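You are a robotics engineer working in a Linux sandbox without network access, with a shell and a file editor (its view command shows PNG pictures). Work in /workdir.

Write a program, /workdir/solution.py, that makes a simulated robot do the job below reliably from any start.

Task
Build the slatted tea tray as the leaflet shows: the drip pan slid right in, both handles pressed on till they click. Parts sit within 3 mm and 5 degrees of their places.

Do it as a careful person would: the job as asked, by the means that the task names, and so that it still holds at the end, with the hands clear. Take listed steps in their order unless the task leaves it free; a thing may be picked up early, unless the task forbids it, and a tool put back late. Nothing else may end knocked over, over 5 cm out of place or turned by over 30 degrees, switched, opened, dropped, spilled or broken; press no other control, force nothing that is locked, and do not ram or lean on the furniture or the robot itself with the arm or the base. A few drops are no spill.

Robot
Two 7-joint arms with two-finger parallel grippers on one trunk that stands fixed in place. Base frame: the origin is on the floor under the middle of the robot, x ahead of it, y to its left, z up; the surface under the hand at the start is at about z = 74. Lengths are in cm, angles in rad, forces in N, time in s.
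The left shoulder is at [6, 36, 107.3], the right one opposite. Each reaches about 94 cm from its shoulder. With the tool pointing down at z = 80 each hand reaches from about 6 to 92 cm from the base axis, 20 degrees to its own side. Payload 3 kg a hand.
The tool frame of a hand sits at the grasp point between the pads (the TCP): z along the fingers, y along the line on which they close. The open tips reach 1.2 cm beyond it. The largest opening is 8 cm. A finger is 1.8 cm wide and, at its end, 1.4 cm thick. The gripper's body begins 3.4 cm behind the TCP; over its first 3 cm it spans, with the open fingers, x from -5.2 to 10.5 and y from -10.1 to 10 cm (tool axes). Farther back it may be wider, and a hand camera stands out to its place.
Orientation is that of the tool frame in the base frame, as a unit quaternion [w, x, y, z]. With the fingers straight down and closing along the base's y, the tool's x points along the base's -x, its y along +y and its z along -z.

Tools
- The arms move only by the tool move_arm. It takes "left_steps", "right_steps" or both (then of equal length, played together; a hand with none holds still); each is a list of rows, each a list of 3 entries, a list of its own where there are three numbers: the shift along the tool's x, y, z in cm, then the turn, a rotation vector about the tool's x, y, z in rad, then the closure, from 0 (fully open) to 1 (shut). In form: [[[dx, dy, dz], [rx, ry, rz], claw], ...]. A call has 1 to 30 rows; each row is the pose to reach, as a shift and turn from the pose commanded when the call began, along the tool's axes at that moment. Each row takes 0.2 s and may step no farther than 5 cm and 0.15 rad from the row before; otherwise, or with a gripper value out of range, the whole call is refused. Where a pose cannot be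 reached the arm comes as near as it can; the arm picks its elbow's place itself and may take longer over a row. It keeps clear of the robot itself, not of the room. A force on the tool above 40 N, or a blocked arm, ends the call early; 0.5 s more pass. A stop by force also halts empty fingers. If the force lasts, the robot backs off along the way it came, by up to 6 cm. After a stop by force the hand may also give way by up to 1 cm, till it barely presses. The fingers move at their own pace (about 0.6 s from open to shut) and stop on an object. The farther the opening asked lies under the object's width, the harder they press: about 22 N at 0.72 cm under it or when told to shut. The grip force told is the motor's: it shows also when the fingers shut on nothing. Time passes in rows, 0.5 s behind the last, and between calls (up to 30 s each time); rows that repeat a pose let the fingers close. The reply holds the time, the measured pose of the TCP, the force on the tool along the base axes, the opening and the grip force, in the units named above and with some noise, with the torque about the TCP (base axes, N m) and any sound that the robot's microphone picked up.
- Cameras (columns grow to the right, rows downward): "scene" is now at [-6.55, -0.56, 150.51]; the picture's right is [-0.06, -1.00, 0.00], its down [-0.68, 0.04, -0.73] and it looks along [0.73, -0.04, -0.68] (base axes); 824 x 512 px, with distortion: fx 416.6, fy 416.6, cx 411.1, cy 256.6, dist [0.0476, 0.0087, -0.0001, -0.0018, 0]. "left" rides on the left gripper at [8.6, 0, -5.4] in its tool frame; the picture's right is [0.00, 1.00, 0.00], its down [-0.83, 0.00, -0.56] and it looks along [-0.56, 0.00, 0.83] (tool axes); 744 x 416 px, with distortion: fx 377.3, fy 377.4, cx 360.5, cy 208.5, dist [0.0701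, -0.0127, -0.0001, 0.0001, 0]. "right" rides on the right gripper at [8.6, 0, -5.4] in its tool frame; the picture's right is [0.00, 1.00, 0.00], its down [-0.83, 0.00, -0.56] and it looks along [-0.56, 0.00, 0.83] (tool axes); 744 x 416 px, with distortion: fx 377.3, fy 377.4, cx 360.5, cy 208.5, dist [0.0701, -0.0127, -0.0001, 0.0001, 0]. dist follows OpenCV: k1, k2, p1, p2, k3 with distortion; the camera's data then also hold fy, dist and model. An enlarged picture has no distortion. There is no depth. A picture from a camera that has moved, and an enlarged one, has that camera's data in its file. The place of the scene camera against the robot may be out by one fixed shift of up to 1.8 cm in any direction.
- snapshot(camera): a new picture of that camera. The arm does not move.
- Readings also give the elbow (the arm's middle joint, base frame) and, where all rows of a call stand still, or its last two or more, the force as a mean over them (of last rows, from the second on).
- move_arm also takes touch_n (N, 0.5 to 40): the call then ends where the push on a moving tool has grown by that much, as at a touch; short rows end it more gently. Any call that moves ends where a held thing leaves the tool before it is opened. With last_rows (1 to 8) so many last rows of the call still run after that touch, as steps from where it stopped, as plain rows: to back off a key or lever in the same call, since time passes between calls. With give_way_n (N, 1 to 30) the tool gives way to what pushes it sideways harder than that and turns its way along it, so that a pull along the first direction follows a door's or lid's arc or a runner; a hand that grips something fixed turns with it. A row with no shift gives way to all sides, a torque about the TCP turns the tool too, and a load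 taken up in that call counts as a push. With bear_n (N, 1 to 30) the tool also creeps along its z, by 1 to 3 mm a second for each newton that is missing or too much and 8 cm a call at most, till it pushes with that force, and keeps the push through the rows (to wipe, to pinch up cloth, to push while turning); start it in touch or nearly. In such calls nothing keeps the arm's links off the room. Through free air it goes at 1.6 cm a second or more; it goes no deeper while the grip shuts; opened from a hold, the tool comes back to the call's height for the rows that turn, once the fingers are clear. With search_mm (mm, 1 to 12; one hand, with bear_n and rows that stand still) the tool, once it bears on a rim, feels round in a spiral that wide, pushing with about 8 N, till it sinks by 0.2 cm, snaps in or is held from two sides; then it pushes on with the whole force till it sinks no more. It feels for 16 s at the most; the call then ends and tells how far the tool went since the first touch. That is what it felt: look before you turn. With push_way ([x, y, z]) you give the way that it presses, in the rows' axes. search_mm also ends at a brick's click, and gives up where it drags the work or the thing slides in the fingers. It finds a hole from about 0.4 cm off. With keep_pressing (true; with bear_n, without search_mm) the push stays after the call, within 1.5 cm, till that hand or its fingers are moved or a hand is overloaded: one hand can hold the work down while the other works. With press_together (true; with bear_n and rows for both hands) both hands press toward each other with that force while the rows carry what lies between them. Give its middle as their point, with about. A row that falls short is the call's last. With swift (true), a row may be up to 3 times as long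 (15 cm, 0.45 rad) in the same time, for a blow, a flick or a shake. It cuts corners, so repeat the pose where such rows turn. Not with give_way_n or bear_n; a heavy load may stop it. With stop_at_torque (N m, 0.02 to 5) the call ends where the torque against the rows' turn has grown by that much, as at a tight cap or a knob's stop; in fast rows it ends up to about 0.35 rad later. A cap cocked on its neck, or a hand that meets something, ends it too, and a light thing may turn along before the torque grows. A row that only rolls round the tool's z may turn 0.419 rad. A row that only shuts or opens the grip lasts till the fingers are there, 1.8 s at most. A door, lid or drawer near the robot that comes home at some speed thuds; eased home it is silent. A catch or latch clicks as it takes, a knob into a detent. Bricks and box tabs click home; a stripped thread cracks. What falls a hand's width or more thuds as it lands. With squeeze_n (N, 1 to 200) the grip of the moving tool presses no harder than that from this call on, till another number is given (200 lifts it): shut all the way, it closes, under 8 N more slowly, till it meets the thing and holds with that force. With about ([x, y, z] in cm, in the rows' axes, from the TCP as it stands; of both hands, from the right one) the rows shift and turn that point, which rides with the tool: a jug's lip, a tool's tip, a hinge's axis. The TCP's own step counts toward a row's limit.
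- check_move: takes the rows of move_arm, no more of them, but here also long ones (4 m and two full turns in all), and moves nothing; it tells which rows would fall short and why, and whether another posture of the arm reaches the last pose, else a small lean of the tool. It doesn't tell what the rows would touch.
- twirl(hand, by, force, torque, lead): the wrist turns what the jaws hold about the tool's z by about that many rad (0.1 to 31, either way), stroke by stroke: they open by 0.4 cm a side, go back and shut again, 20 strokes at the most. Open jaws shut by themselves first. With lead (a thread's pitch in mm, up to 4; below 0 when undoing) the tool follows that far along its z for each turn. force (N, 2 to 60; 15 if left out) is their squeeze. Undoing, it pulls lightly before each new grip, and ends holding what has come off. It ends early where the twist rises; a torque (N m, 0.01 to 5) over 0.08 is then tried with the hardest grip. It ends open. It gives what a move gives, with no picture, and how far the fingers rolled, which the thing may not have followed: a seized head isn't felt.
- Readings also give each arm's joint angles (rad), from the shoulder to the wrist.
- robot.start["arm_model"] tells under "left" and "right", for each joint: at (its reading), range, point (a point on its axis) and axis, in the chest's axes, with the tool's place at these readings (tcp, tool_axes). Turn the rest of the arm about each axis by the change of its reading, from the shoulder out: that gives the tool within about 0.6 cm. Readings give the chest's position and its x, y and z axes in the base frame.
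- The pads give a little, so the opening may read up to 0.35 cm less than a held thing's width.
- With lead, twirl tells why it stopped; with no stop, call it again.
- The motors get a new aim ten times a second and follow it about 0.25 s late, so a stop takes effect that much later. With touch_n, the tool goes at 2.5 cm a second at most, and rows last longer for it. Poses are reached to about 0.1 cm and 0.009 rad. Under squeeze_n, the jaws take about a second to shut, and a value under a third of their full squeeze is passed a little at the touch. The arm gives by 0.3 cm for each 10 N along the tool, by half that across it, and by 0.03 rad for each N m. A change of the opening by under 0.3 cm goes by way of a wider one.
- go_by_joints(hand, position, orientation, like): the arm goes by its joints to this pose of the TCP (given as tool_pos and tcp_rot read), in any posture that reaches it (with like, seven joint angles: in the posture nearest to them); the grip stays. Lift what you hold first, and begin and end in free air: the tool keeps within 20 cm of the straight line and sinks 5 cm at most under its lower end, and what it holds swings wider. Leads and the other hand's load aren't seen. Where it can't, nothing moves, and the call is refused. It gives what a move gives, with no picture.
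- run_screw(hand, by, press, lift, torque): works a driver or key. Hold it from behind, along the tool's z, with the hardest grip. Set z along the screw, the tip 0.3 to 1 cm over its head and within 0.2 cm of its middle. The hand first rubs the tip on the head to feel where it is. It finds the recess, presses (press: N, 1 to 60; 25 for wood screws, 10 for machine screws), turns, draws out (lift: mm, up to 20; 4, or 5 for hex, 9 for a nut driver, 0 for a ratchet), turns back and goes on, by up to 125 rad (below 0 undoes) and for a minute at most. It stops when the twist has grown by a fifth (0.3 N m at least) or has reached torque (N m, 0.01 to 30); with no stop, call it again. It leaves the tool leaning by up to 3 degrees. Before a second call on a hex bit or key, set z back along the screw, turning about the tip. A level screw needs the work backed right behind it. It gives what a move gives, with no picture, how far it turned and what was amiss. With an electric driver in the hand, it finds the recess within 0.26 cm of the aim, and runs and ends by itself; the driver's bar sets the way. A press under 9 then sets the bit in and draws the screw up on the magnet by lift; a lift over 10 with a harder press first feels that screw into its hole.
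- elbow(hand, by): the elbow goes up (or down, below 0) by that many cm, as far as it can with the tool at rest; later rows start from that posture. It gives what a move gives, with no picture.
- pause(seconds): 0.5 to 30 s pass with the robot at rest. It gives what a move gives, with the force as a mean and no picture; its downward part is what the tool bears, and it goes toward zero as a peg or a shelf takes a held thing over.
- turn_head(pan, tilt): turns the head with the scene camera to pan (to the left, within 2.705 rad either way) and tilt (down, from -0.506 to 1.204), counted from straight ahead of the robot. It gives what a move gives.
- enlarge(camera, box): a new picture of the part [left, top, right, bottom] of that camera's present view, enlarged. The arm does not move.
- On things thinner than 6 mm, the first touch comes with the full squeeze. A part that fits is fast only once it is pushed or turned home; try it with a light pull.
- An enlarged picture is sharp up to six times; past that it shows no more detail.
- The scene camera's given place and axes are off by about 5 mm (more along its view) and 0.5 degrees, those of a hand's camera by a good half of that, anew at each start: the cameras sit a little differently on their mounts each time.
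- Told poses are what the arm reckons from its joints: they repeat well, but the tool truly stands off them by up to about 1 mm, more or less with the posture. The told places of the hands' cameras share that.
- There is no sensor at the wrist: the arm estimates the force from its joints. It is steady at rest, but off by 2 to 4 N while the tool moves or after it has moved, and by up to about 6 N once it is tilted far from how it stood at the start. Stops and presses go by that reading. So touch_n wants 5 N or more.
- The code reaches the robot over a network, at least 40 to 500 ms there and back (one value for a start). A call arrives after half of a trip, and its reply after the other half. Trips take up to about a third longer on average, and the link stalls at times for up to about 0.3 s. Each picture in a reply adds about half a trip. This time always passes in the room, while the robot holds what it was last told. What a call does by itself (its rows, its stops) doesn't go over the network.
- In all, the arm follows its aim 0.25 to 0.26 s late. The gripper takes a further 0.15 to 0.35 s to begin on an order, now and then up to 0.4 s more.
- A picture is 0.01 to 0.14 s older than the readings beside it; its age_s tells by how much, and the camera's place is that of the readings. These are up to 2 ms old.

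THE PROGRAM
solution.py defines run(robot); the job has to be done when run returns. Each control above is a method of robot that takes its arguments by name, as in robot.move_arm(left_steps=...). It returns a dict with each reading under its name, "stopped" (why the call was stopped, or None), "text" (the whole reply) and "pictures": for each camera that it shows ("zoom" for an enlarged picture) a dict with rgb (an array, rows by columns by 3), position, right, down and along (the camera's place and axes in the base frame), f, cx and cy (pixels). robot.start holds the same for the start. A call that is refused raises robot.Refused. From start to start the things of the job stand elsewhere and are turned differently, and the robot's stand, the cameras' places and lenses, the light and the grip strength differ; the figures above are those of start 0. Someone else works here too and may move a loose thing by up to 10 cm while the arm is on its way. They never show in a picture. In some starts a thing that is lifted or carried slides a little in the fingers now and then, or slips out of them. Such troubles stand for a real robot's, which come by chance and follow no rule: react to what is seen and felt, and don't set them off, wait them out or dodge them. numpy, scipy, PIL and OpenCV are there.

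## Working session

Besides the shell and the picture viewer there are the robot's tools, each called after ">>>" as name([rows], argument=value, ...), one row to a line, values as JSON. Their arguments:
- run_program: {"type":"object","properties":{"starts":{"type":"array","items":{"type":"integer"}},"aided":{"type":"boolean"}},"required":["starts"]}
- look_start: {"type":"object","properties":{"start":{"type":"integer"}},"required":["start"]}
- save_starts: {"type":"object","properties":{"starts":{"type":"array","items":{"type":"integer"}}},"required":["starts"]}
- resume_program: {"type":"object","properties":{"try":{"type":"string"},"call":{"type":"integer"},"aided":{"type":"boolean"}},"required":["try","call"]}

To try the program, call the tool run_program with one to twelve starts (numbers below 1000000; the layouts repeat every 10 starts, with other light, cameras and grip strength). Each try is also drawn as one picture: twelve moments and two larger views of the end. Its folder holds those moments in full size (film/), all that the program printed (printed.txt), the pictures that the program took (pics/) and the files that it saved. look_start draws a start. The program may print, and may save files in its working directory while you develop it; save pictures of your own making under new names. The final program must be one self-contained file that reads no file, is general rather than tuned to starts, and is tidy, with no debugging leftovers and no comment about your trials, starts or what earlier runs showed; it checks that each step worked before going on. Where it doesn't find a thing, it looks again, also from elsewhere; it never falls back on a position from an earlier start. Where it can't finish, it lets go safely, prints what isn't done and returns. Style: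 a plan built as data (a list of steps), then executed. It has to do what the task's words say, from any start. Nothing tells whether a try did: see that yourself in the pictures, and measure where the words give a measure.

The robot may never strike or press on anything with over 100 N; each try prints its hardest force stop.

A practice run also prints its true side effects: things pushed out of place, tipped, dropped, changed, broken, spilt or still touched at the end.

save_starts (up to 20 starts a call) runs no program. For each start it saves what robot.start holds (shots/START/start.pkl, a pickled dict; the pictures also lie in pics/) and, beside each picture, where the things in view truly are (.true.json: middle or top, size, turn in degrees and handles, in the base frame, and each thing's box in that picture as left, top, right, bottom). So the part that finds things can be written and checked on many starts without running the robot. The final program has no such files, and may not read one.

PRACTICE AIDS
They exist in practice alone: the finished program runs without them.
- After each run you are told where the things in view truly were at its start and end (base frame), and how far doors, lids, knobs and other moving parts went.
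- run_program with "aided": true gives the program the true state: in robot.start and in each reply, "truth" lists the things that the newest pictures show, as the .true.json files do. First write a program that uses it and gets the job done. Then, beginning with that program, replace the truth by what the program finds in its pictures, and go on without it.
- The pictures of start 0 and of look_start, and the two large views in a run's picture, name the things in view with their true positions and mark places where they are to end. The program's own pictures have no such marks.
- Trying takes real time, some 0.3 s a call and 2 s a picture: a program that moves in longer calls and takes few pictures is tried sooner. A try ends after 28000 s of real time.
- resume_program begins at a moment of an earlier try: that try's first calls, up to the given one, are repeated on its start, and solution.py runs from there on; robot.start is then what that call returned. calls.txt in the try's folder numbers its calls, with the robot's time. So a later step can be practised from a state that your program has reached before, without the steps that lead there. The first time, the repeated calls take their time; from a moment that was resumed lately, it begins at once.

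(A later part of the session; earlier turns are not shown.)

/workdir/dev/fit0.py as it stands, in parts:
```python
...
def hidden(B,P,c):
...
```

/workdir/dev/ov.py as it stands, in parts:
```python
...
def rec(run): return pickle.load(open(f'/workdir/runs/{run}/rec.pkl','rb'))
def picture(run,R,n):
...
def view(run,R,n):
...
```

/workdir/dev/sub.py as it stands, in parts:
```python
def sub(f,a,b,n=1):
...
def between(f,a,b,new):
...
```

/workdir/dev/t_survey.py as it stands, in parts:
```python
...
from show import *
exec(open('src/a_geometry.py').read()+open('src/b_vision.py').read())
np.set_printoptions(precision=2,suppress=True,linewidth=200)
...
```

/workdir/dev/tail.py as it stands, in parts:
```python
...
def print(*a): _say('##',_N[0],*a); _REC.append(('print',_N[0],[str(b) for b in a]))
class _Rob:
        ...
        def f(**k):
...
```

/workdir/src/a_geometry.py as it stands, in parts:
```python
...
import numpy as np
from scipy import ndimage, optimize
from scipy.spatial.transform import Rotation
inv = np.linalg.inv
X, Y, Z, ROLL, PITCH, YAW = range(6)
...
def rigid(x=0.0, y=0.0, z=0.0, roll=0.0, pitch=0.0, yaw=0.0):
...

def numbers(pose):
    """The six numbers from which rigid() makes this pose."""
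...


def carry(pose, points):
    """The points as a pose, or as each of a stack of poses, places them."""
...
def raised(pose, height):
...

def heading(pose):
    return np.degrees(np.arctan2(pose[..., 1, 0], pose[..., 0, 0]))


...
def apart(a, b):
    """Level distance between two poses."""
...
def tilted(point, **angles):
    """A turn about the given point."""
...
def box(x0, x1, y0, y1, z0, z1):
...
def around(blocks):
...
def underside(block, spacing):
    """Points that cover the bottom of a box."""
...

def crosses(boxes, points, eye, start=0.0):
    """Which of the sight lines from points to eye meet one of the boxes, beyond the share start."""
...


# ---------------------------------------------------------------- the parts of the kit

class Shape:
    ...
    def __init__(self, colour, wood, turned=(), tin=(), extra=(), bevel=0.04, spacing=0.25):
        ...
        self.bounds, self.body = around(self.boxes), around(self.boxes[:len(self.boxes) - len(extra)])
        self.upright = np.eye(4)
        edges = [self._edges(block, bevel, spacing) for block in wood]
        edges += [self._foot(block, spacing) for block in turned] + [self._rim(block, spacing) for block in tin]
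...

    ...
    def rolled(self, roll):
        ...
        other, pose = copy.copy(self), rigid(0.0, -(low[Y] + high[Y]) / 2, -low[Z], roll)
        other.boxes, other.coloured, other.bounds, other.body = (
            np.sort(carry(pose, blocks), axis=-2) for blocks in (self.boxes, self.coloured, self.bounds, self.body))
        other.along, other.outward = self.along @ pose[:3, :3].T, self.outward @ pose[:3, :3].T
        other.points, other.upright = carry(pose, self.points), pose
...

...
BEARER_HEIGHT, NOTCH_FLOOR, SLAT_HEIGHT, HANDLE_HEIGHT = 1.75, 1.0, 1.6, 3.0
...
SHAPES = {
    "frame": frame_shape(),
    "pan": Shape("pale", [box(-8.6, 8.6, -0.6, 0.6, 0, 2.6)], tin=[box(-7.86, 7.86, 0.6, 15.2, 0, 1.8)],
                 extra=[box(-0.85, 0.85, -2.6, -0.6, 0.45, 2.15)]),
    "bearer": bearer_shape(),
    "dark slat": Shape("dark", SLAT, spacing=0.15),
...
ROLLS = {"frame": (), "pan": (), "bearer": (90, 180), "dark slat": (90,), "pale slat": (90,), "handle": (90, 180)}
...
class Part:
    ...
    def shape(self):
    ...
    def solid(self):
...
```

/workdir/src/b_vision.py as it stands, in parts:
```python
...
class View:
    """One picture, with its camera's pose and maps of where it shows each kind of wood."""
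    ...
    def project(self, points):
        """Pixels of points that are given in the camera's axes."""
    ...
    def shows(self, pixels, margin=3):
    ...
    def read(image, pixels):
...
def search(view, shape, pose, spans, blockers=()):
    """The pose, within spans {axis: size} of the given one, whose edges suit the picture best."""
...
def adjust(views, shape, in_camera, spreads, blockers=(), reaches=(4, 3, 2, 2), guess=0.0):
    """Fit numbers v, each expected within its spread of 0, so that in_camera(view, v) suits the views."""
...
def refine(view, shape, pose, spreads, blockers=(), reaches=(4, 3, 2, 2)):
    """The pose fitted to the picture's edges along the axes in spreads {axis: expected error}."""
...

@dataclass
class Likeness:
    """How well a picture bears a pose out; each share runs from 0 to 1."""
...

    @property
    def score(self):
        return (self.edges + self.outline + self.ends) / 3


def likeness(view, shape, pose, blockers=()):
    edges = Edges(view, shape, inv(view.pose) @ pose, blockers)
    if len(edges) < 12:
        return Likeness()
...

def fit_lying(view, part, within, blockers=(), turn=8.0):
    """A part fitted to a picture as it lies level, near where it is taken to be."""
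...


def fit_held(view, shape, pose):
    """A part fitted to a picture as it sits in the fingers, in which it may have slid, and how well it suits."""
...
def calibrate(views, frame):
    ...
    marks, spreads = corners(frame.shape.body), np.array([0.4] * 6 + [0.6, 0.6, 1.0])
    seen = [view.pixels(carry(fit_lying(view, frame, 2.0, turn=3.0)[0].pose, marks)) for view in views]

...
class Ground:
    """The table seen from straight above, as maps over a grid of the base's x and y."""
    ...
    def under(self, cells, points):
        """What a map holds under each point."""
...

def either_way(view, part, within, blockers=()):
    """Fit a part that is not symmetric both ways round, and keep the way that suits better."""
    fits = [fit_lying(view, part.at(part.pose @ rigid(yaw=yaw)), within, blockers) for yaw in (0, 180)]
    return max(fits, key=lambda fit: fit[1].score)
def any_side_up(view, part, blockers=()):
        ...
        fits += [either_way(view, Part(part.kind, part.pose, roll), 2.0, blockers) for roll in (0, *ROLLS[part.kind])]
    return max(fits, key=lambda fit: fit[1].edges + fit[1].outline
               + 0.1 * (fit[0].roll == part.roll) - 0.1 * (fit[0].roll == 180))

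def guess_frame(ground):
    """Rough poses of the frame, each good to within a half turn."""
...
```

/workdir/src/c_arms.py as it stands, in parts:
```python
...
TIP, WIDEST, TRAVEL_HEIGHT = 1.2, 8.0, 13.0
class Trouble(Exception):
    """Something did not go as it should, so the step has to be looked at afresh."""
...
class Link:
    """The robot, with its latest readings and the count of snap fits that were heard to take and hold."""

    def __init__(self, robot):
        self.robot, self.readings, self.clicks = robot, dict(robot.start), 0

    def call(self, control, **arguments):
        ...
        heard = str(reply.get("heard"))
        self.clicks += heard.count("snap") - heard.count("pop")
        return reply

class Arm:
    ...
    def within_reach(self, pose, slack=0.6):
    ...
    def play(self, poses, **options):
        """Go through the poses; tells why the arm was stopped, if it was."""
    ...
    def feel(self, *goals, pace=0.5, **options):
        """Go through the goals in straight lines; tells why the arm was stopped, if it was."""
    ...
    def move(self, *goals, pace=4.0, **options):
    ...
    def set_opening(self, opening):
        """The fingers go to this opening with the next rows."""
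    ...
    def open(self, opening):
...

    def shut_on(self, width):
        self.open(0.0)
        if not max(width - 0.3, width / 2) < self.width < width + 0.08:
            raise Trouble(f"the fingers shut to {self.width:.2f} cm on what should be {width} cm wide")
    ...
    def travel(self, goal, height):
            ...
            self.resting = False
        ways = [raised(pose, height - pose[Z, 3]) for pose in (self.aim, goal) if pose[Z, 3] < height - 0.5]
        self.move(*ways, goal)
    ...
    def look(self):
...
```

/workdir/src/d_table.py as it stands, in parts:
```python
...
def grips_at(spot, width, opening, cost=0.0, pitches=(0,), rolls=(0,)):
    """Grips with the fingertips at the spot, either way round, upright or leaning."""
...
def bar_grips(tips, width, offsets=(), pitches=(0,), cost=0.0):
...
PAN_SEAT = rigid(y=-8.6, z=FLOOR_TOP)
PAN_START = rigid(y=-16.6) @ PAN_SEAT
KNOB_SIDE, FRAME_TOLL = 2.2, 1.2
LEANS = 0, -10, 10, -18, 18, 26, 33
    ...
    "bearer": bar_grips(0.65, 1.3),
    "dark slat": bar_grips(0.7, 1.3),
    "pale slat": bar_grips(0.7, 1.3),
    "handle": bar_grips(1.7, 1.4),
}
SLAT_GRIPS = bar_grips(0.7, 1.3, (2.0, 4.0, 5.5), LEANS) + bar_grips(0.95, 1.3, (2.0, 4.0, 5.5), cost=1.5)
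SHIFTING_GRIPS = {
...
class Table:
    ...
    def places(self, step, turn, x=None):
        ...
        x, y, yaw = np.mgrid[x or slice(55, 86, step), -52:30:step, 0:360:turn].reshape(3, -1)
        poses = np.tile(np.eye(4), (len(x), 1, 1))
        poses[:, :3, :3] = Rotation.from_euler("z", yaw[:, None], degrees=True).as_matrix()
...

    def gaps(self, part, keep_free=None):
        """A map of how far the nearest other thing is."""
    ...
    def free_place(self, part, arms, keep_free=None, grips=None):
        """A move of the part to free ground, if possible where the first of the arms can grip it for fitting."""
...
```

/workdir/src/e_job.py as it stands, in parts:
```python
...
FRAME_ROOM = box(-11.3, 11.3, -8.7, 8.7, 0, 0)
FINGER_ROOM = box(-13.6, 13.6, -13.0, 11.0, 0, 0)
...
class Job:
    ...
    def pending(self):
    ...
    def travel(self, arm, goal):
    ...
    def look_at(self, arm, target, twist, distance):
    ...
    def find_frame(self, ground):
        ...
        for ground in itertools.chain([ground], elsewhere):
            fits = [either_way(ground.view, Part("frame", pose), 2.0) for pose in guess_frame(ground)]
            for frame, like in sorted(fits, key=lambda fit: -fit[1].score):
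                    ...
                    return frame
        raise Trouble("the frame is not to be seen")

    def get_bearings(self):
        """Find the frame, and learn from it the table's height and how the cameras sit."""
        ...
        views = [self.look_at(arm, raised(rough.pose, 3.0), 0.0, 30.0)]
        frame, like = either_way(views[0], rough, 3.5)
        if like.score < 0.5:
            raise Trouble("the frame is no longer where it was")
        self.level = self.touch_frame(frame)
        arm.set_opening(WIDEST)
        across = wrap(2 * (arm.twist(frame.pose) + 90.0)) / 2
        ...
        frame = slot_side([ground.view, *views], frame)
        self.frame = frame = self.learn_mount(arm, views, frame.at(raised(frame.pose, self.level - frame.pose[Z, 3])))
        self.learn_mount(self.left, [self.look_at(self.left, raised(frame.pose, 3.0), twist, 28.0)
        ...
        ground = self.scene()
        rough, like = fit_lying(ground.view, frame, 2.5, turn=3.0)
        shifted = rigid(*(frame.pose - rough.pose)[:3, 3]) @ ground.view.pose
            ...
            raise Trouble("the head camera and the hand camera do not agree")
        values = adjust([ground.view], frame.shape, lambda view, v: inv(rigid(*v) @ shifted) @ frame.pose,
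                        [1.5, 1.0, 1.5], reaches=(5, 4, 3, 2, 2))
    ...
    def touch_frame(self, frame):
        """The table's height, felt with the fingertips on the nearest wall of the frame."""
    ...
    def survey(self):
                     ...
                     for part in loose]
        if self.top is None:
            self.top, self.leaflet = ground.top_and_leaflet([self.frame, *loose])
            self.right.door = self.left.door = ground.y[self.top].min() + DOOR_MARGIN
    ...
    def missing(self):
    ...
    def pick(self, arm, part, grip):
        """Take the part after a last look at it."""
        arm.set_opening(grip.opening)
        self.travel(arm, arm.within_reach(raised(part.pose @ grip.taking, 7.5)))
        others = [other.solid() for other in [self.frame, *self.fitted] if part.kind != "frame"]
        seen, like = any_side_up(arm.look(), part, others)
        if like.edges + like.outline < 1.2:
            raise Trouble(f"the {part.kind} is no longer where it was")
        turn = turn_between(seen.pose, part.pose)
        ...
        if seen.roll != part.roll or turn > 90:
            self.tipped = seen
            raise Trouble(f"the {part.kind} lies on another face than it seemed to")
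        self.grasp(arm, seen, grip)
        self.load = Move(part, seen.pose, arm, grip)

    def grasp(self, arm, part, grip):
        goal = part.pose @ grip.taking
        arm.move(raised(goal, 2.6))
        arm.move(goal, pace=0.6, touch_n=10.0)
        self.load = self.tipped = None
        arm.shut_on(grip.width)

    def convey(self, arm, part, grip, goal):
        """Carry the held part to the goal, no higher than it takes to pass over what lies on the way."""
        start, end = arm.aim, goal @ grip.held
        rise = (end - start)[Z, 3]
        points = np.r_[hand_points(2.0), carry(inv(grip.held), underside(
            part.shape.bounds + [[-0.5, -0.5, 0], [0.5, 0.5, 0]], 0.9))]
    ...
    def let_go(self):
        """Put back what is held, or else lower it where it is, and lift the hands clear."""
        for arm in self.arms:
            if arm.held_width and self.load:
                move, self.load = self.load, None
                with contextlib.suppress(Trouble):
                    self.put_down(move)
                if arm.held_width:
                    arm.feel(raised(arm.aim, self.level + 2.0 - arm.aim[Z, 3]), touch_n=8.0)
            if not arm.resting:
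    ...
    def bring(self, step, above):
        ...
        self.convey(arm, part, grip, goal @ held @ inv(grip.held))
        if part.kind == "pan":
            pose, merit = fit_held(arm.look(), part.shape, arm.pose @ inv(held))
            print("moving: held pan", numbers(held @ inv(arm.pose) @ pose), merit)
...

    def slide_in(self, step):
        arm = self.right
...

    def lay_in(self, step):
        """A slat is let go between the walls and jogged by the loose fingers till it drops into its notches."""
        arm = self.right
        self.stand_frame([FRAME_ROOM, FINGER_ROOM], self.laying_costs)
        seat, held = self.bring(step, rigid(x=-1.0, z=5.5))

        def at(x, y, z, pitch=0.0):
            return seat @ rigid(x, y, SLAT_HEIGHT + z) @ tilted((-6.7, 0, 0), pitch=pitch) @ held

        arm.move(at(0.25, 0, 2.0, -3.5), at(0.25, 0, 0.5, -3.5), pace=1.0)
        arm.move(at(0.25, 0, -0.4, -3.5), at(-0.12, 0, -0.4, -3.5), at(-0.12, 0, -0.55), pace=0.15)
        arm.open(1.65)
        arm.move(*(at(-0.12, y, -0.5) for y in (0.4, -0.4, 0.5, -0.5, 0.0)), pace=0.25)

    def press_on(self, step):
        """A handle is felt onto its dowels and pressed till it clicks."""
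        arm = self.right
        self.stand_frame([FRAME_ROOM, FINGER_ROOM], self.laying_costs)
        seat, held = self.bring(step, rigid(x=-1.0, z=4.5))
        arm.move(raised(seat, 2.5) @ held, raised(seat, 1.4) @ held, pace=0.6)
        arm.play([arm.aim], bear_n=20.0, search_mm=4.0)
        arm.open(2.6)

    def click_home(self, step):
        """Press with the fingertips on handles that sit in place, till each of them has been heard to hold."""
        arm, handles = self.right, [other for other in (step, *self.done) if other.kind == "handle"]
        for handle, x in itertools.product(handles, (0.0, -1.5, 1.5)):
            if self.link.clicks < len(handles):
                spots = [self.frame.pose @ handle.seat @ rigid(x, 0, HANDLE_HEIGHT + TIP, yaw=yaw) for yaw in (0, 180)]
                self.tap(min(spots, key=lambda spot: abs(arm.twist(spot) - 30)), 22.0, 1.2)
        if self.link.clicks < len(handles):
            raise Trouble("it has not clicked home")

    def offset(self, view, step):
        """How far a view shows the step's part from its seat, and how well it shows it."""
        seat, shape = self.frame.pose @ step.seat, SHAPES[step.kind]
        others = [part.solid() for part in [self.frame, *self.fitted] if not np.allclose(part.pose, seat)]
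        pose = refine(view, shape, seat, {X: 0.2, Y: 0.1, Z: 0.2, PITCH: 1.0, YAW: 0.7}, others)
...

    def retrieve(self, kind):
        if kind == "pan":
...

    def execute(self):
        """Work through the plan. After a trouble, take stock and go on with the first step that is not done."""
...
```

```bash
cd /workdir && cat > /tmp/t.py <<'E'
import sys; sys.path.insert(0,'dev')
from ov import *
for run,tr in (('015_start41',(80.4,-7,-102)),('015_start42',(80.8,-9,-111)),('015_start43',(81,-14,-81)),('015_start44',(80.1,-10.1,78))):
    R=rec(run);v,p,fits=view(run,R,12);f=max(fits,key=lambda f:f[8][0]+f[8][1]);sh=SHAPES['frame']
    pose=refine(v,sh,f[3],{X:.5,Y:.5,Z:1.,ROLL:.6,PITCH:.6,YAW:1.},reaches=(8,6,4,3,2,2))
    print(run,tr,numbers(f[3]),numbers(pose),likeness(v,sh,pose),p['f'],p['dist'],p['cx'],p['cy'])
    for dz in (-1.,-.5,.5,1.):
        q,l=fit_lying(v,Part('frame',raised(f[3],dz)),1.5);print('   ',dz,numbers(q.pose),round(l.edges,2),round(l.outline,2))
E
python3 /tmp/t.py;  grep -h "^   sides" runs/015_*/log.txt | python3 -c "
import sys,collections,numpy as np
D=collections.defaultdict(list)
for l in sys.stdin:
    d=eval(l.split('sides')[1]);k=[x for x in d if isinstance(x,str)][0];D[k].append((d[k],d[k]-d.get(90,0),d[k]-d.get(180,0)))
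for k,v in D.items(): v=np.array(v);v=v[v[:,0]>.9];print(k,len(v),'min',v.min(0).round(2),'med',np.median(v,0).round(2))"
```

```text
015_start41 (80.4, -7, -102) [  80.14   -7.11   74.      0.      0.   -102.27] [  80.05   -7.06   74.44   -0.06    0.18 -102.37] Likeness(edges=np.float32(0.9168581), outline=np.float64(0.8549259525468553), ends=np.float64(0.4534527830503605), count=1062) 377.3 [ 0.07 -0.01 -0.    0.    0.  ] 360.5 208.5
    -1.0 [  80.32   -7.2    73.      0.      0.   -102.39] 0.58 0.6
    -0.5 [  80.22   -7.15   73.5     0.      0.   -102.32] 0.6 0.61
    0.5 [  80.03   -7.07   74.5     0.      0.   -102.41] 0.91 0.85
    1.0 [  79.94   -7.02   75.      0.      0.   -102.46] 0.62 0.65
015_start42 (80.8, -9, -111) [  80.93   -9.17   74.      0.      0.   -111.57] [  81.     -9.18   73.53    0.27   -0.06 -111.54] Likeness(edges=np.float32(0.93090475), outline=np.float64(0.9578726591559991), ends=np.float64(0.9089076892896132), count=967) 377.3 [ 0.07 -0.01 -0.    0.    0.  ] 360.5 208.5
    -1.0 [  81.05   -9.18   73.      0.      0.   -111.54] 0.52 0.66
    -0.5 [  81.01   -9.17   73.5     0.      0.   -111.52] 0.94 0.96
    0.5 [  80.87   -9.16   74.5     0.      0.   -111.55] 0.56 0.6
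    1.0 [  80.82   -9.14   75.      0.      0.   -111.55] 0.54 0.57
015_start43 (81, -14, -81) [ 80.91 -13.58  74.     0.     0.   -80.65] [ 80.77 -13.5   74.4    0.1    0.23 -80.62] Likeness(edges=np.float32(0.92780143), outline=np.float64(0.8940129831940683), ends=np.float64(0.5889732425863092), count=1049) 377.3 [ 0.07 -0.01 -0.    0.    0.  ] 360.5 208.5
    -1.0 [ 81.21 -13.85  73.     0.     0.   -80.8 ] 0.41 0.57
    -0.5 [ 81.06 -13.7   73.5    0.     0.   -80.91] 0.48 0.56
    0.5 [ 80.73 -13.51  74.5    0.     0.   -80.73] 0.93 0.9
    1.0 [ 80.54 -13.38  75.     0.     0.   -80.81] 0.55 0.74
015_start44 (80.1, -10.1, 78) [ 79.99 -10.04  74.15   0.     0.    77.88] [ 79.99 -10.04  74.13   0.01  -0.1   77.91] Likeness(edges=np.float32(0.83802736), outline=np.float64(0.9579350210634279), ends=np.float64(0.8939996069228208), count=999) 377.3 [ 0.07 -0.01 -0.    0.    0.  ] 360.5 208.5
    -1.0 [ 80.84 -10.36  73.15   0.     0.    77.99] 0.42 0.61
    -0.5 [80.09 -9.99 73.65  0.    0.   77.94] 0.39 0.35
    0.5 [79.85 -9.96 74.65  0.    0.   77.71] 0.5 0.59
    1.0 [79.11 -9.72 75.15  0.    0.   77.7 ] 0.44 0.57
pan 10 min [1.44 1.44 1.44] med [1.9 1.9 1.9]
handle 9 min [1.62 0.35 0.21] med [1.74 0.59 0.42]
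bearer 15 min [ 1.54  0.68 -0.09] med [1.73 0.82 0.06]
frame 12 min [1.2 1.2 1.2] med [1.81 1.81 1.81]
dark slat 40 min [1.37 0.27 1.37] med [1.88 0.54 1.88]
pale slat 21 min [1.69 0.43 1.69] med [1.86 0.53 1.86]
```

```bash
cd /workdir && python3 - <<'E'
import sys; sys.path.insert(0,'/workdir/dev')
from sub import sub,between
f='src/a_geometry.py'
sub(f,'''def heading(pose):''','''def at_height(pose, height):
    return raised(pose, height - pose[Z, 3])


def heading(pose):''')
f='src/b_vision.py'
between(f,"def fit_lying(view","def fit_held(",'''def fit_lying(view, part, within, blockers=(), turn=8.0, rise=0.0):
    """A part fitted to a picture as it lies level, near where it is taken to be; rise is the doubt in its height."""
    upward = {Z: rise} if rise else {}
    pose = search(view, part.shape, part.pose, {X: within, Y: within, YAW: turn, **upward}, blockers)
    pose = refine(view, part.shape, pose, {X: 0.5, Y: 0.5, YAW: 3.0, **upward}, blockers)
    return part.at(pose), likeness(view, part.shape, pose, blockers)


''')
sub(f,"fit_lying(view, frame, 2.0, turn=3.0)[0].pose","fit_lying(view, frame, 2.0, turn=3.0, rise=1.0)[0].pose")
sub(f,"def either_way(view, part, within, blockers=()):","def either_way(view, part, within, blockers=(), rise=0.0):")
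sub(f,"rigid(yaw=yaw)), within, blockers) for yaw in (0, 180)]","rigid(yaw=yaw)), within, blockers, rise=rise) for yaw in (0, 180)]")
sub(f,"""    @property
    def score(self):
        return (self.edges + self.outline + self.ends) / 3
""","""    @property
    def fit(self):
        return (self.edges + self.outline) / 2

    @property
    def score(self):
        return (self.edges + self.outline + self.ends) / 3
""")
sub(f,"""key=lambda fit: fit[1].edges + fit[1].outline
               + 0.1 * (fit[0].roll == part.roll) - 0.1 * (fit[0].roll == 180))""","""key=lambda fit: fit[1].fit + 0.05 * (fit[0].roll == part.roll) - 0.05 * (fit[0].roll == 180))""")
f='src/c_arms.py'
sub(f,"ways = [raised(pose, height - pose[Z, 3]) for","ways = [at_height(pose, height) for")
f='src/d_table.py'
sub(f,'''    "dark slat": bar_grips(0.7, 1.3),
    "pale slat": bar_grips(0.7, 1.3),
''','''    "dark slat": bar_grips(SLAT_TIPS, 1.3),
    "pale slat": bar_grips(SLAT_TIPS, 1.3),
''')
sub(f,"KNOB_SIDE, FRAME_TOLL = 2.2, 1.2","KNOB_SIDE, SLAT_TIPS, FRAME_TOLL = 2.2, 0.9, 1.2")
sub(f,"SLAT_GRIPS = bar_grips(0.7, 1.3, (2.0, 4.0, 5.5), LEANS) + bar_grips(0.95, 1.3, (2.0, 4.0, 5.5), cost=1.5)",
"""SLAT_GRIPS = (bar_grips(0.35, 1.3, (2.0,), cost=-0.2) + bar_grips(0.7, 1.3, (2.0, 4.0, 5.5), LEANS)
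              + bar_grips(0.95, 1.3, (2.0, 4.0, 5.5), cost=1.5))""")
f='src/e_job.py'
between(f,"            fits = [either_way(ground.view, Part(\"frame\", pose), 2.0)","        raise Trouble(\"the frame is not to be seen\")",'''            fits = [either_way(ground.view, Part("frame", pose), 3.0, rise=2.5) for pose in guess_frame(ground)]
            for frame, like in sorted(fits, key=lambda fit: -fit[1].score):
                if like.fit > 0.55:
                    return frame.at(at_height(frame.pose, self.level))
''')
sub(f,'''        frame, like = either_way(views[0], rough, 3.5)
        if like.score < 0.5:
            raise Trouble("the frame is no longer where it was")
        self.level = self.touch_frame(frame)
''','''        frame, like = either_way(views[0], rough, 4.0, rise=1.0)
        if like.fit < 0.5:
            raise Trouble("the frame is no longer where it was")
        self.level = self.touch_frame(frame.at(at_height(frame.pose, self.level)))
''')
sub(f,"frame.at(raised(frame.pose, self.level - frame.pose[Z, 3])))","frame.at(at_height(frame.pose, self.level)))")
between(f,"        rough, like = fit_lying(ground.view, frame, 2.5, turn=3.0)","        values = adjust([ground.view]",'''        rough, like = fit_lying(ground.view, frame, 4.0, turn=3.0, rise=3.0)
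        shifted = rigid(*(frame.pose - rough.pose)[:3, 3]) @ ground.view.pose
        if like.fit < 0.55 or np.linalg.norm(frame.pose - rough.pose) > 4.0:
            raise Trouble("the head camera and the hand camera do not agree")
''')
sub(f,"        if like.edges + like.outline < 1.2:\n","        if like.fit < (0.5 if part.kind == \"frame\" else 0.6):\n")
sub(f,"arm.feel(raised(arm.aim, self.level + 2.0 - arm.aim[Z, 3]), touch_n=8.0)","arm.feel(at_height(arm.aim, self.level + 2.0), touch_n=8.0)")
between(f,'''        if part.kind == "pan":
            pose, merit = fit_held''',"    def slide_in(self, step):",'''        view, shape, expected = arm.look(), part.shape, arm.pose @ inv(held)
        pose, merit = fit_held(view, shape, expected)
        slid = numbers(inv(expected) @ pose)
        print("moving: held", slid, merit)
        if merit < 0.5 or abs(slid[Z]) > 0.45 or abs(slid[PITCH]) > 3.0:
            raise Trouble(f"the {part.kind} has slid in the fingers")
        if part.kind != "pan":
            pose = refine(view, shape, expected @ rigid(x=slid[X]), {X: 0.2, Y: 0.1, YAW: 0.3}, reaches=(9, 5, 3, 2))
            self.locate_frame(view, 0.8, [(pose, shape.boxes)])
            held = inv(pose) @ arm.pose
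        return self.frame.pose @ seat, held

''')
between(f,"    def lay_in(self, step):","    def click_home(",'''    def lay_in(self, step):
        """A slat is tried at its notches till it is felt to go in, and let go where the fingers have room to open."""
        arm = self.right
        self.stand_frame([FRAME_ROOM, FINGER_ROOM], self.laying_costs)
        seat, held = self.bring(step, rigid(x=-1.0, z=5.5))
        inward, clear = np.sign((self.frame.pose - seat)[:3, 3] @ seat[:3, Y]), SLAT_HEIGHT + 0.1 - SLAT_TIPS

        def at(x, y, z, pitch=0.0):
            return seat @ rigid(x, y * inward, z) @ tilted((-6.7, 0, 0), pitch=pitch) @ held

        arm.move(at(0.25, 0, 3.6, -3.5), at(0.25, 0, 2.1, -3.5), pace=1.0)
        arm.move(at(0.25, 0, 1.2, -3.5), at(-0.12, 0, 1.2, -3.5), at(-0.12, 0, 1.05), pace=0.15)
        for y in (0.04, 0.16, -0.08, 0.28, -0.2, 0.4, -0.32):
            arm.move(at(-0.06, y, 1.05), pace=0.15)
            if not arm.feel(at(-0.06, y, 0.3), pace=0.12, touch_n=6.0) and (arm.pose - at(0, 0, 0.5))[Z, 3] < 0:
                break
            arm.move(at(-0.06, y, 1.05), pace=0.3)
        else:
            raise Trouble("it does not go into its notches")
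        print("moving: entered at", y)
        arm.move(at(-0.06, y, clear), pace=0.15)
        arm.open(1.65)
        arm.move(*(at(-0.06, y + jog, clear) for jog in (0.35, -0.35, 0.0)), pace=0.2)

    def press_on(self, step):
        """A handle is felt onto its dowels and pressed till it clicks."""
        arm = self.right
        self.stand_frame([FRAME_ROOM, FINGER_ROOM], self.laying_costs)
        seat, held = self.bring(step, rigid(x=-1.0, z=4.5))
        arm.move(raised(seat, 2.5) @ held, raised(seat, 1.4) @ held, pace=0.6)
        snaps = self.link.snaps
        arm.play([arm.aim], bear_n=20.0, search_mm=4.0)
        if self.link.snaps == snaps and np.linalg.norm((arm.pose - seat @ held)[:3, 3]) > 0.4:
            raise Trouble("it has missed its dowels")
        arm.open(2.6)

''')
sub(f,"self.link.clicks < len(handles)","self.link.snaps - self.link.pops < len(handles)",2)
f='src/c_arms.py'
sub(f,'''and the count of snap fits that were heard to take and hold."""''','''and how often a snap fit was heard to take and to come loose."""''')
sub(f,"self.robot, self.readings, self.clicks = robot, dict(robot.start), 0","self.robot, self.readings, self.snaps, self.pops = robot, dict(robot.start), 0, 0")
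sub(f,'''        self.clicks += heard.count("snap") - heard.count("pop")
''','''        self.snaps += heard.count("snap")
        self.pops += heard.count("pop")
''')
E
grep -h -o "heard: .*" runs/01[2-7]*/log.txt | sort | uniq -c; grep -h -B1 "search_mm" runs/01[25]*/log.txt | grep -v "^--" | sed 's/{.*}//; s/ w .*t [0-9.]*//; s/stopped in row 1 (right hand): //; s/; the commanded.*touch://' | tr -s ' ' | paste - - | cut -c1-230
cat > /tmp/t.py <<'E'
import sys,time; sys.path.insert(0,'dev')
from ov import *
for f in sorted(glob.glob('/workdir/runs/015_start*/log.txt')):
    run=f.split('/')[-2];R=rec(run);t0=time.time()
    v=View(picture(run,R,9));g=Ground(v,74.)
    fits=[either_way(v,Part('frame',p),3.,rise=2.5) for p in guess_frame(g)];fr,l=max(fits,key=lambda f:f[1].score);t1=time.time()
    h=View(picture(run,R,12),fingers=view(run,R,12)[0].fingers);f2,l2=either_way(h,fr.at(at_height(fr.pose,74.)),4.,rise=1.)
    print(run,numbers(fr.pose)[[0,1,2,5]],[round(float(x[1].fit),2) for x in fits],numbers(f2.pose)[[0,1,2,5]],round(float(l2.fit),2),round(t1-t0,1),round(time.time()-t1,1))
E
python3 /tmp/t.py
```

```text
      2 heard: pop
     13 heard: snap
295 r move 6 [ 77.07 -18.57 83.5 0.46 -0.92 0.23] 	296 r move 1 [ 76.87 -18.45 82.37 0.35 -0.92 -0.35]touch: [-0.23, 0.08, -0.92] heard: snap
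309 r move 7 [ 77.13 -38.13 83.5 0.46 -0.12 1.03] 	310 r move 1 [ 76.95 -38.18 82.43 0.23 -0.12 0.34]touch: [-0.15, -0.03, -0.78] heard: snap
260 r move 6 [ 79.45 -34.47 83.58 0.02 0.11 20.62] 	261 r move 1 [ 79.24 -34.62 82.4 -0.32 0.17 20.73]touch: [-0.21, -0.17, -0.88] heard: snap
273 r move 7 [ 72.48 -16.02 83.52 0.01 0.7 20.73] 	274 r move 1 [ 72.29 -16.14 82.37 0.1 0.56 20.73]touch: [-0.21, -0.07, -0.8] heard: snap
281 r move 6 [ 76.78 -19.74 83.57 0.91 -0.47 1.03] 	282 r move 1 [ 76.68 -19.67 82.4 0.34 -0.12 0.34]touch: [-0.11, 0.03, -0.86] heard: snap
294 r move 6 [ 77.12 -39.31 83.51 0.81 0.34 1.03] 	295 r move 1 [ 76.85 -39.35 82.34 0.34 -0. 1.03]touch: [-0.28, -0.07, -0.89] heard: snap
307 r move 7 [ 81.64 -26.45 83.48 -0.68 -0.85 40.14] 	308 r move 1 [ 81.41 -26.65 82.35 -0.38 -0.71 40.14]touch: [-0.25, -0.24, -0.92] heard: snap
320 r move 6 [ 68.92 -11.45 83.53 0.04 -4.28 39.66] 	321 r move 1 [ 68.66 -11.5 82.3 0.08 -2.83 39.62]touch: [-0.3, -0.07, -1.12]
297 r move 6 [ 75.43 -42.96 83.62 0.53 1.02 -19.11] 	298 r move 1 [ 75.28 -42.86 82.57 0.34 0.06 -19.23]touch: [-0.14, 0.07, -0.8] heard: snap
310 r move 6 [ 82.14 -24.41 83.69 0.42 -5.16 -19.49] 	311 r move 1 [ 82.53 -24.92 82.26 -0.07 -3.73 -19.24]touch: [0.33, -0.52, -1.14]
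294 r move 6 [ 71.95 -17.64 83.46 0.03 -0.47 19.7 ] 	295 r move 1 [ 71.75 -17.69 82.24 -0.19 -0.43 20.17]touch: [-0.19, -0.03, -0.9] heard: snap
307 r move 7 [ 78.96 -35.97 83.49 -0.45 0.08 20.28] 	308 r move 1 [ 78.73 -36.11 82.32 -0.29 -0.3 20.4 ]touch: [-0.27, -0.13, -0.9] heard: snap
015_start40 [ 80.76 -10.1   76.13 -88.72] [0.93, 0.92] [ 81.84  -9.39  73.95 -89.17] 0.9 2.3 1.3
015_start41 [  81.12   -7.     74.09 -102.61] [0.93, 0.92] [  80.05   -7.07   74.45 -102.42] 0.88 1.8 1.4
015_start42 [  81.18   -9.52   75.55 -110.5 ] [0.87, 0.59] [  80.99   -9.18   73.55 -111.52] 0.94 1.9 1.1
015_start43 [ 80.59 -13.85  75.75 -80.71] [0.92] [ 80.76 -13.5   74.42 -80.69] 0.91 1.0 1.2
015_start44 [79.61 -8.64 75.79 78.15] [0.94, 0.94] [ 80.46 -10.31  74.16  77.86] 0.9 2.2 1.6
015_start45 [  79.71  -16.     76.7  -176.91] [0.96, 0.63] [  80.19  -16.15   74.11 -176.77] 0.92 2.3 1.3
015_start46 [ 80.15 -13.58  74.52 -88.8 ] [0.91] [ 80.05 -12.43  73.84 -88.6 ] 0.94 1.6 1.6
015_start47 [ 82.47 -17.87  74.91 -93.3 ] [0.93, 0.53] [ 81.64 -19.01  74.   -92.83] 0.95 2.4 1.2
015_start48 [ 79.7  -15.12  76.19 -92.27] [0.93] [ 80.03 -14.19  73.73 -92.21] 0.89 1.2 1.2
015_start49 [ 80.54 -10.45  76.43  98.72] [0.92, 0.91] [ 80.09 -10.86  74.07  98.99] 0.9 1.7 1.3
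```

```bash
cd /workdir && python3 - <<'E'
import sys; sys.path.insert(0,'/workdir/dev')
from sub import sub,between
f='src/a_geometry.py'
sub(f,'''def numbers(pose):''','''def stack_of(values):
    """Many poses at once, from rows of six numbers."""
    poses = np.tile(np.eye(4), (len(values), 1, 1))
    poses[:, :3, :3] = Rotation.from_euler("xyz", values[:, ROLL:], degrees=True).as_matrix()
    poses[:, :3, 3] = values[:, :ROLL]
    return poses


def numbers(pose):''')
between(f,"def crosses(boxes","# ---------------------------------------------------------------- the parts",'''def passages(boxes, points, ways):
    """At what share of its way the line from each point enters and leaves each box."""
    ways = np.where(np.abs(ways) < 1e-9, 1e-9, ways)[:, None]
    a, b = (boxes[:, 0] - points[:, None]) / ways, (boxes[:, 1] - points[:, None]) / ways
    return np.minimum(a, b).max(2), np.maximum(a, b).min(2)


def crosses(boxes, points, eye, start=0.0):
    """Which of the sight lines from points to eye meet one of the boxes, beyond the share start."""
    enter, leave = passages(boxes, points, eye - points)
    return ((enter < leave) & (leave > start) & (enter < 1.0)).any(1)


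''')
sub(f,'''        self.upright = np.eye(4)
''','''        self.opaque = np.array([*wood, *turned, *(block * (1.0, 1.0, 0.05) for block in tin)], float)
        self.upright = np.eye(4)
''')
sub(f,'''        other.boxes, other.coloured, other.bounds, other.body = (
            np.sort(carry(pose, blocks), axis=-2) for blocks in (self.boxes, self.coloured, self.bounds, self.body))
''','''        for name in ("boxes", "coloured", "opaque", "bounds", "body"):
            setattr(other, name, np.sort(carry(pose, getattr(self, name)), axis=-2))
''')
f='src/d_table.py'
between(f,"        poses = np.tile(np.eye(4), (len(x), 1, 1))","    def gaps(",'''        return stack_of(np.c_[x, y, np.full(len(x), self.ground.level), 0 * x, 0 * x, yaw])

    def over(self, low, high, step):
        """Points in a box over the table at which a stray part could be."""
        points = np.mgrid[tuple(slice(a, b, step) for a, b in zip(low, high))].reshape(3, -1).T
        return points[self.ground.under(self.top & ~self.leaflet, points)]

''')
sub(f,'''@dataclass
class Move:''','''def stray_grips(part):
    """Wide grips, deep or shallow, for a part whose pose is known only roughly."""
    if part.kind == "pan":
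        return [grip for x in (-KNOB_SIDE, KNOB_SIDE) for grip in grips_at(rigid(x=x, z=1.0), 1.2, 3.2)]
    bar = part.shape.coloured[0]
    slant, reach = numbers(part.pose)[PITCH], 0.0 if part.kind == "handle" else bar[1, X] - 1.2
    return [grip for x in np.unique(np.linspace(-reach, reach, 9))
            for z, opening, roll in itertools.product((0.3, 0.65, 1.0), (3.6, 2.7), (0, -15, 15))
            for grip in grips_at(rigid(x, bar[:, Y].mean(), bar[0, Z] + z), 1.7, opening,
                                 abs(x) / 3 + 2 * z + 3.6 - opening, {0, -18, 18, slant / 2, -slant / 2}, (roll,))]


@dataclass
class Move:''')
open('/workdir/src/b_vision.py','a').write('''

class Clues:
    """What a view tells of where there is wood of a colour that the known parts do not account for."""
    STEP = 3

    def __init__(self, view, colour, known, level):
        self.view = view
        v, u = np.mgrid[0:view.size[1]:self.STEP, 0:view.size[0]:self.STEP]
        rays = np.c_[(np.c_[u.ravel(), v.ravel()] - view.centre) / view.focal, np.ones(u.size)]
        depth = (level - view.pose[Z, 3]) / np.minimum(rays @ view.pose[Z, :3], -1e-3)
        alike = np.zeros(u.size, bool)
        solids = [(part.pose, part.shape.opaque,
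                   len(part.shape.coloured) * ((part.shape.colour == "pale") == (colour == "pale"))) for part in known]
        solids += [(pose, boxes + [[-0.4], [0.4]], 0) for pose, boxes in view.fingers]
        for pose, boxes, count_alike in solids:
            camera = inv(pose) @ view.pose
            enter, leave = passages(boxes, camera[None, :3, 3], rays @ camera[:3, :3].T)
            enter = np.where((enter < leave) & (enter > 0), enter, np.inf)
            alike = np.where(enter.min(1) < depth, enter.argmin(1) < count_alike, alike)
            depth = np.minimum(depth, enter.min(1))
        pixels = view.project(rays)
        wood = view.read(view.wood[colour], pixels.reshape(*u.shape, 2))
        worth = np.where(ndimage.binary_dilation(alike.reshape(u.shape), iterations=2), 0.3, 1.0)
        self.merits = (worth * wood - 1.2 * (1 - wood)) * view.shows(pixels, 5).reshape(u.shape)
        self.depth = depth.reshape(u.shape)

    def at(self, points):
        """Up to 1 where the view shows such wood, below 0 where it shows none, and 0 where the point is hidden."""
        seen = carry(inv(self.view.pose), points)
        cells = (seen[..., :2] / np.maximum(seen[..., 2:], 0.5) * self.view.focal + self.view.centre) / self.STEP
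        u, v = np.moveaxis(np.round(cells).astype(int).clip(0, np.array(self.depth.shape[::-1]) - 1), -1, 0)
        return self.merits[v, u] * (seen[..., Z] < self.depth[v, u])


def find_stray(clues, kind, spots):
    """The part, lying at any slant near the spots, that accounts best for the clues; and how well it does."""
    def merit(points):
        return np.mean([clue.at(points) for clue in clues], axis=0)

    seeds, dice, found = spots[merit(spots) > 0.4], np.random.default_rng(0), [(None, 0.0)]
    for roll in (0, *ROLLS[kind]) if kind == "handle" else (0,):
        if len(seeds) < 10:
            break
        shape = Part(kind, None, roll).shape
        middle = around(shape.coloured).mean(0)
        points = np.concatenate([underside(block, 0.9) + (0, 0, z) for block in shape.coloured + [[0.15], [-0.15]]
                                 for z in (0.0, np.ptp(block[:, Z]))]) - middle
        points = points[dice.permutation(len(points))[:90]]
        a, b = dice.choice(seeds, (2, 3000))
        x, y, z = (b - a).T
        values = np.c_[(a + b) / 2, 0 * x, -np.degrees(np.arctan2(z, np.hypot(x, y))), np.degrees(np.arctan2(y, x))]
        for spread in 0.88 ** np.arange(25):
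            merits = merit(carry(stack_of(values), points)).mean(1)
            best = values[np.argsort(-merits)[:25]]
            steps = dice.normal(size=(600, 6)) * spread * (1.2, 1.2, 0.6, 0.0, 6.0, 8.0)
            values = np.r_[best, best.repeat(24, axis=0) + steps]
        found.append((Part(kind, rigid(*best[0]) @ rigid(*-middle), roll), merits.max()))
    return max(found, key=lambda pair: pair[1])
''')
f='src/c_arms.py'
sub(f,'''    def shut_on(self, width):
        self.open(0.0)
        if not max(width - 0.3, width / 2) < self.width < width + 0.08:''','''    def shut_on(self, width, doubt=0.0):
        self.open(0.0)
        if not max(width - 0.3, width / 2) - doubt < self.width < width + 0.08 + doubt:''')
f='src/e_job.py'
sub(f,"> 0.4:\n            raise Trouble(\"it has missed","> 0.45:\n            raise Trouble(\"it has missed")
sub(f,'''        arm.set_opening(grip.opening)
        self.travel(arm, arm.within_reach(raised(part.pose @ grip.taking, 7.5)))
''','''        self.approach(arm, part, grip)
        self.doubted = part
''')
sub(f,"            self.tipped = seen\n","            self.tipped, self.doubted = seen, None\n")
between(f,"        self.load = Move(part, seen.pose, arm, grip)","    def convey(",'''        self.load = Move(part, seen.pose, arm, grip)

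    def approach(self, arm, part, grip):
        arm.set_opening(grip.opening)
        self.travel(arm, arm.within_reach(raised(part.pose @ grip.taking, 7.5)))

    def grasp(self, arm, part, grip, doubt=0.0):
        goal = part.pose @ grip.taking
        arm.move(raised(goal, 2.6))
        arm.move(goal, pace=0.6, touch_n=10.0)
        arm.shut_on(grip.width, doubt)
        self.load = self.tipped = self.doubted = None

''')
sub(f,'''        if self.top is None:
            self.top, self.leaflet =''','''        if self.doubted:
            loose = [part for part in loose if part.kind != self.doubted.kind or apart(part.pose, self.doubted.pose) > 1.5]
            self.doubted = None
        if self.top is None:
            self.top, self.leaflet =''')
sub(f,'''        """Put back what is held, or else lower it where it is, and lift the hands clear."""
        for arm in self.arms:
            if arm.held_width and self.load:
                move, self.load = self.load, None
                with contextlib.suppress(Trouble):
                    self.put_down(move)
''','''        """Put what is held on the table, or else lower it where it is, and lift the hands clear."""
        for arm in self.arms:
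            if arm.held_width and self.load:
                back, self.load = self.load, None
                fresh = back if back.part.kind in ("frame", "pan") else self.table.free_place(back.part, [arm], grips=[back.grip])
                with contextlib.suppress(Trouble):
                    self.put_down(fresh if fresh.grip else back)
''')
between(f,"    def retrieve(self, kind):","    def execute(self):",'''    # -- parts that have gone astray

    def pan_in_slot(self):
        view = self.view_slot(2.0)
        fits = [fit_lying(view, Part("pan", self.frame.pose @ rigid(y=-out) @ PAN_SEAT), 1.6, [self.frame.solid()])
                for out in (0.0, 3.0, 6.0, 9.0)]
        pan, like = max(fits, key=lambda fit: fit[1].score)
        return [pan] if like.score > 0.6 else []

    def hunt(self, kind):
        """Look from several sides where the head camera shows unexplained wood, and where it cannot see."""
        table, colour, known = self.table, SHAPES[kind].colour, [self.frame, *self.fitted, *self.table.loose]
        scene = Clues(table.ground.view, colour, known, self.level)
        spots = table.over((*Ground.LOW, self.level + 1.0), (*Ground.HIGH, self.level + 7.5), 0.6)
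        spots = spots[scene.at(spots) > 0.8]
        places = [self.frame.pose[:3, 3] + (x, 0.0, 3.0) for x in (0.0, 12.0)]
        if len(spots) > 30:
            places.insert(0, spots[np.argmax(spatial.KDTree(spots).query_ball_point(spots, 6.0, return_length=True))])
        for place in places:
            arm = self.left if place[Y] > 8.0 else self.right
            arm.set_opening(WIDEST)
            views = [self.look_at(arm, rigid(*place), twist, 26.0) for twist in (-75.0, 0.0, 75.0, 150.0)]
            clues = [scene, *(Clues(view, colour, known, self.level) for view in views)]
            spots = table.over((*place[:2] - 15.0, self.level + 0.6), (*place[:2] + 15.0, self.level + 11.0), 0.5)
            stray, merit = find_stray(clues, kind, spots)
            print("moving: stray", place, stray and (stray.roll, numbers(stray.pose)), merit)
            if merit > 0.3:
                ways = [stray.pose @ rigid(yaw=yaw) for yaw in ((0, 180) if kind == "pan" else (0,))]
                return stray.at(max(ways, key=lambda pose: sum(likeness(v, stray.shape, pose).edges for v in views)))
        return None

    def retrieve(self, kind):
        """Find a part that the head camera does not make out, and lay it in the open."""
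        if kind == "pan" and (pans := self.pan_in_slot()):
            self.table.loose += pans
        elif stray := self.hunt(kind):
            print(f"taking up the stray {kind}")
            move = self.table.free_place(stray, self.arms, grips=stray_grips(stray))
            if not move.grip:
                self.rake([stray])
                raise Trouble(f"the stray {kind} could not be gripped where it lay")
            self.approach(move.arm, stray, move.grip)
            self.grasp(move.arm, stray, move.grip, doubt=0.7)
            self.put_down(move)
            self.survey()

    def take_stock(self, step):
        """With the hands free, see where everything lies, and go after the parts that are missing."""
        self.let_go()
        if self.scene_shift is None:
            self.get_bearings()
        self.survey()
        if step.kind in self.missing() and self.sits(step):
            self.tick_off(step)
        for kind in SHAPES:
            for _ in range(self.missing()[kind]):
                if kind in self.missing():
                    self.retrieve(kind)

''')
sub('src/a_geometry.py',"from scipy import ndimage, optimize","from scipy import ndimage, optimize, spatial")
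E
cat > dev/x_drop.py <<'E'
# open the fingers part of the way through the first carry of each step
import random as _rd
_cv=Job.convey; _dropped=set()
def _cv2(s,arm,part,grip,goal):
    step=s.pending[0]
    if sys._getframe(1).f_code.co_name=='bring' and step.name not in _dropped:
        _dropped.add(step.name); play=arm.play
        def cut(poses,**o):
            del arm.play; rng=_rd.Random(step.name+str(s.link.robot.start['right_tool_pos']))
            near=[k for k,p in enumerate(poses) if apart(p,s.frame.pose)<rng.choice([9,12,16,16])] or [len(poses)//2]
            k=rng.choice(near if rng.random()<.8 and part.kind!='pan' else range(3,len(poses))); arm.play(poses[:k+1]); print('DROP',part.kind,numbers(inv(s.frame.pose)@arm.pose)[[0,1,2,5]].round(0)); arm.open(4.0)
            raise Trouble('the part slipped out of the fingers')
        arm.play=cut
    return _cv(s,arm,part,grip,goal)
Job.convey=_cv2
import sys
E
dev/build.sh dev/x_drop.py; python3 -m pyflakes solution.py 2>/dev/null | head
cat > /tmp/t.py <<'E'
import sys,time; sys.path.insert(0,'dev')
from ov import *
run='015_start48';R=rec(run);v,p,fits=view(run,R,285);fr=[f for f in fits if f[2]=='frame'][-1][3]
known=[Part('frame',fr)]+[Part(s.kind,fr@s.seat) for s in PLAN[:7]]
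t0=time.time();c=[Clues(view(run,R,n)[0],'pale',known,74.12) for n in (285,293,301)];print(time.time()-t0)
sp=np.mgrid[60:90:.5,-40:-10:.5,74.7:85:.5].reshape(3,-1).T
s,m=find_stray(c,'pale slat',sp);print(numbers(s.pose),m,time.time()-t0,len(stray_grips(s)))
E
python3 /tmp/t.py
```

```text
1808 solution.py
0.8640658855438232
[  74.12  -23.35   79.12    0.    -42.71 -154.46] 0.9398434206570878 1.2746102809906006 1620
```

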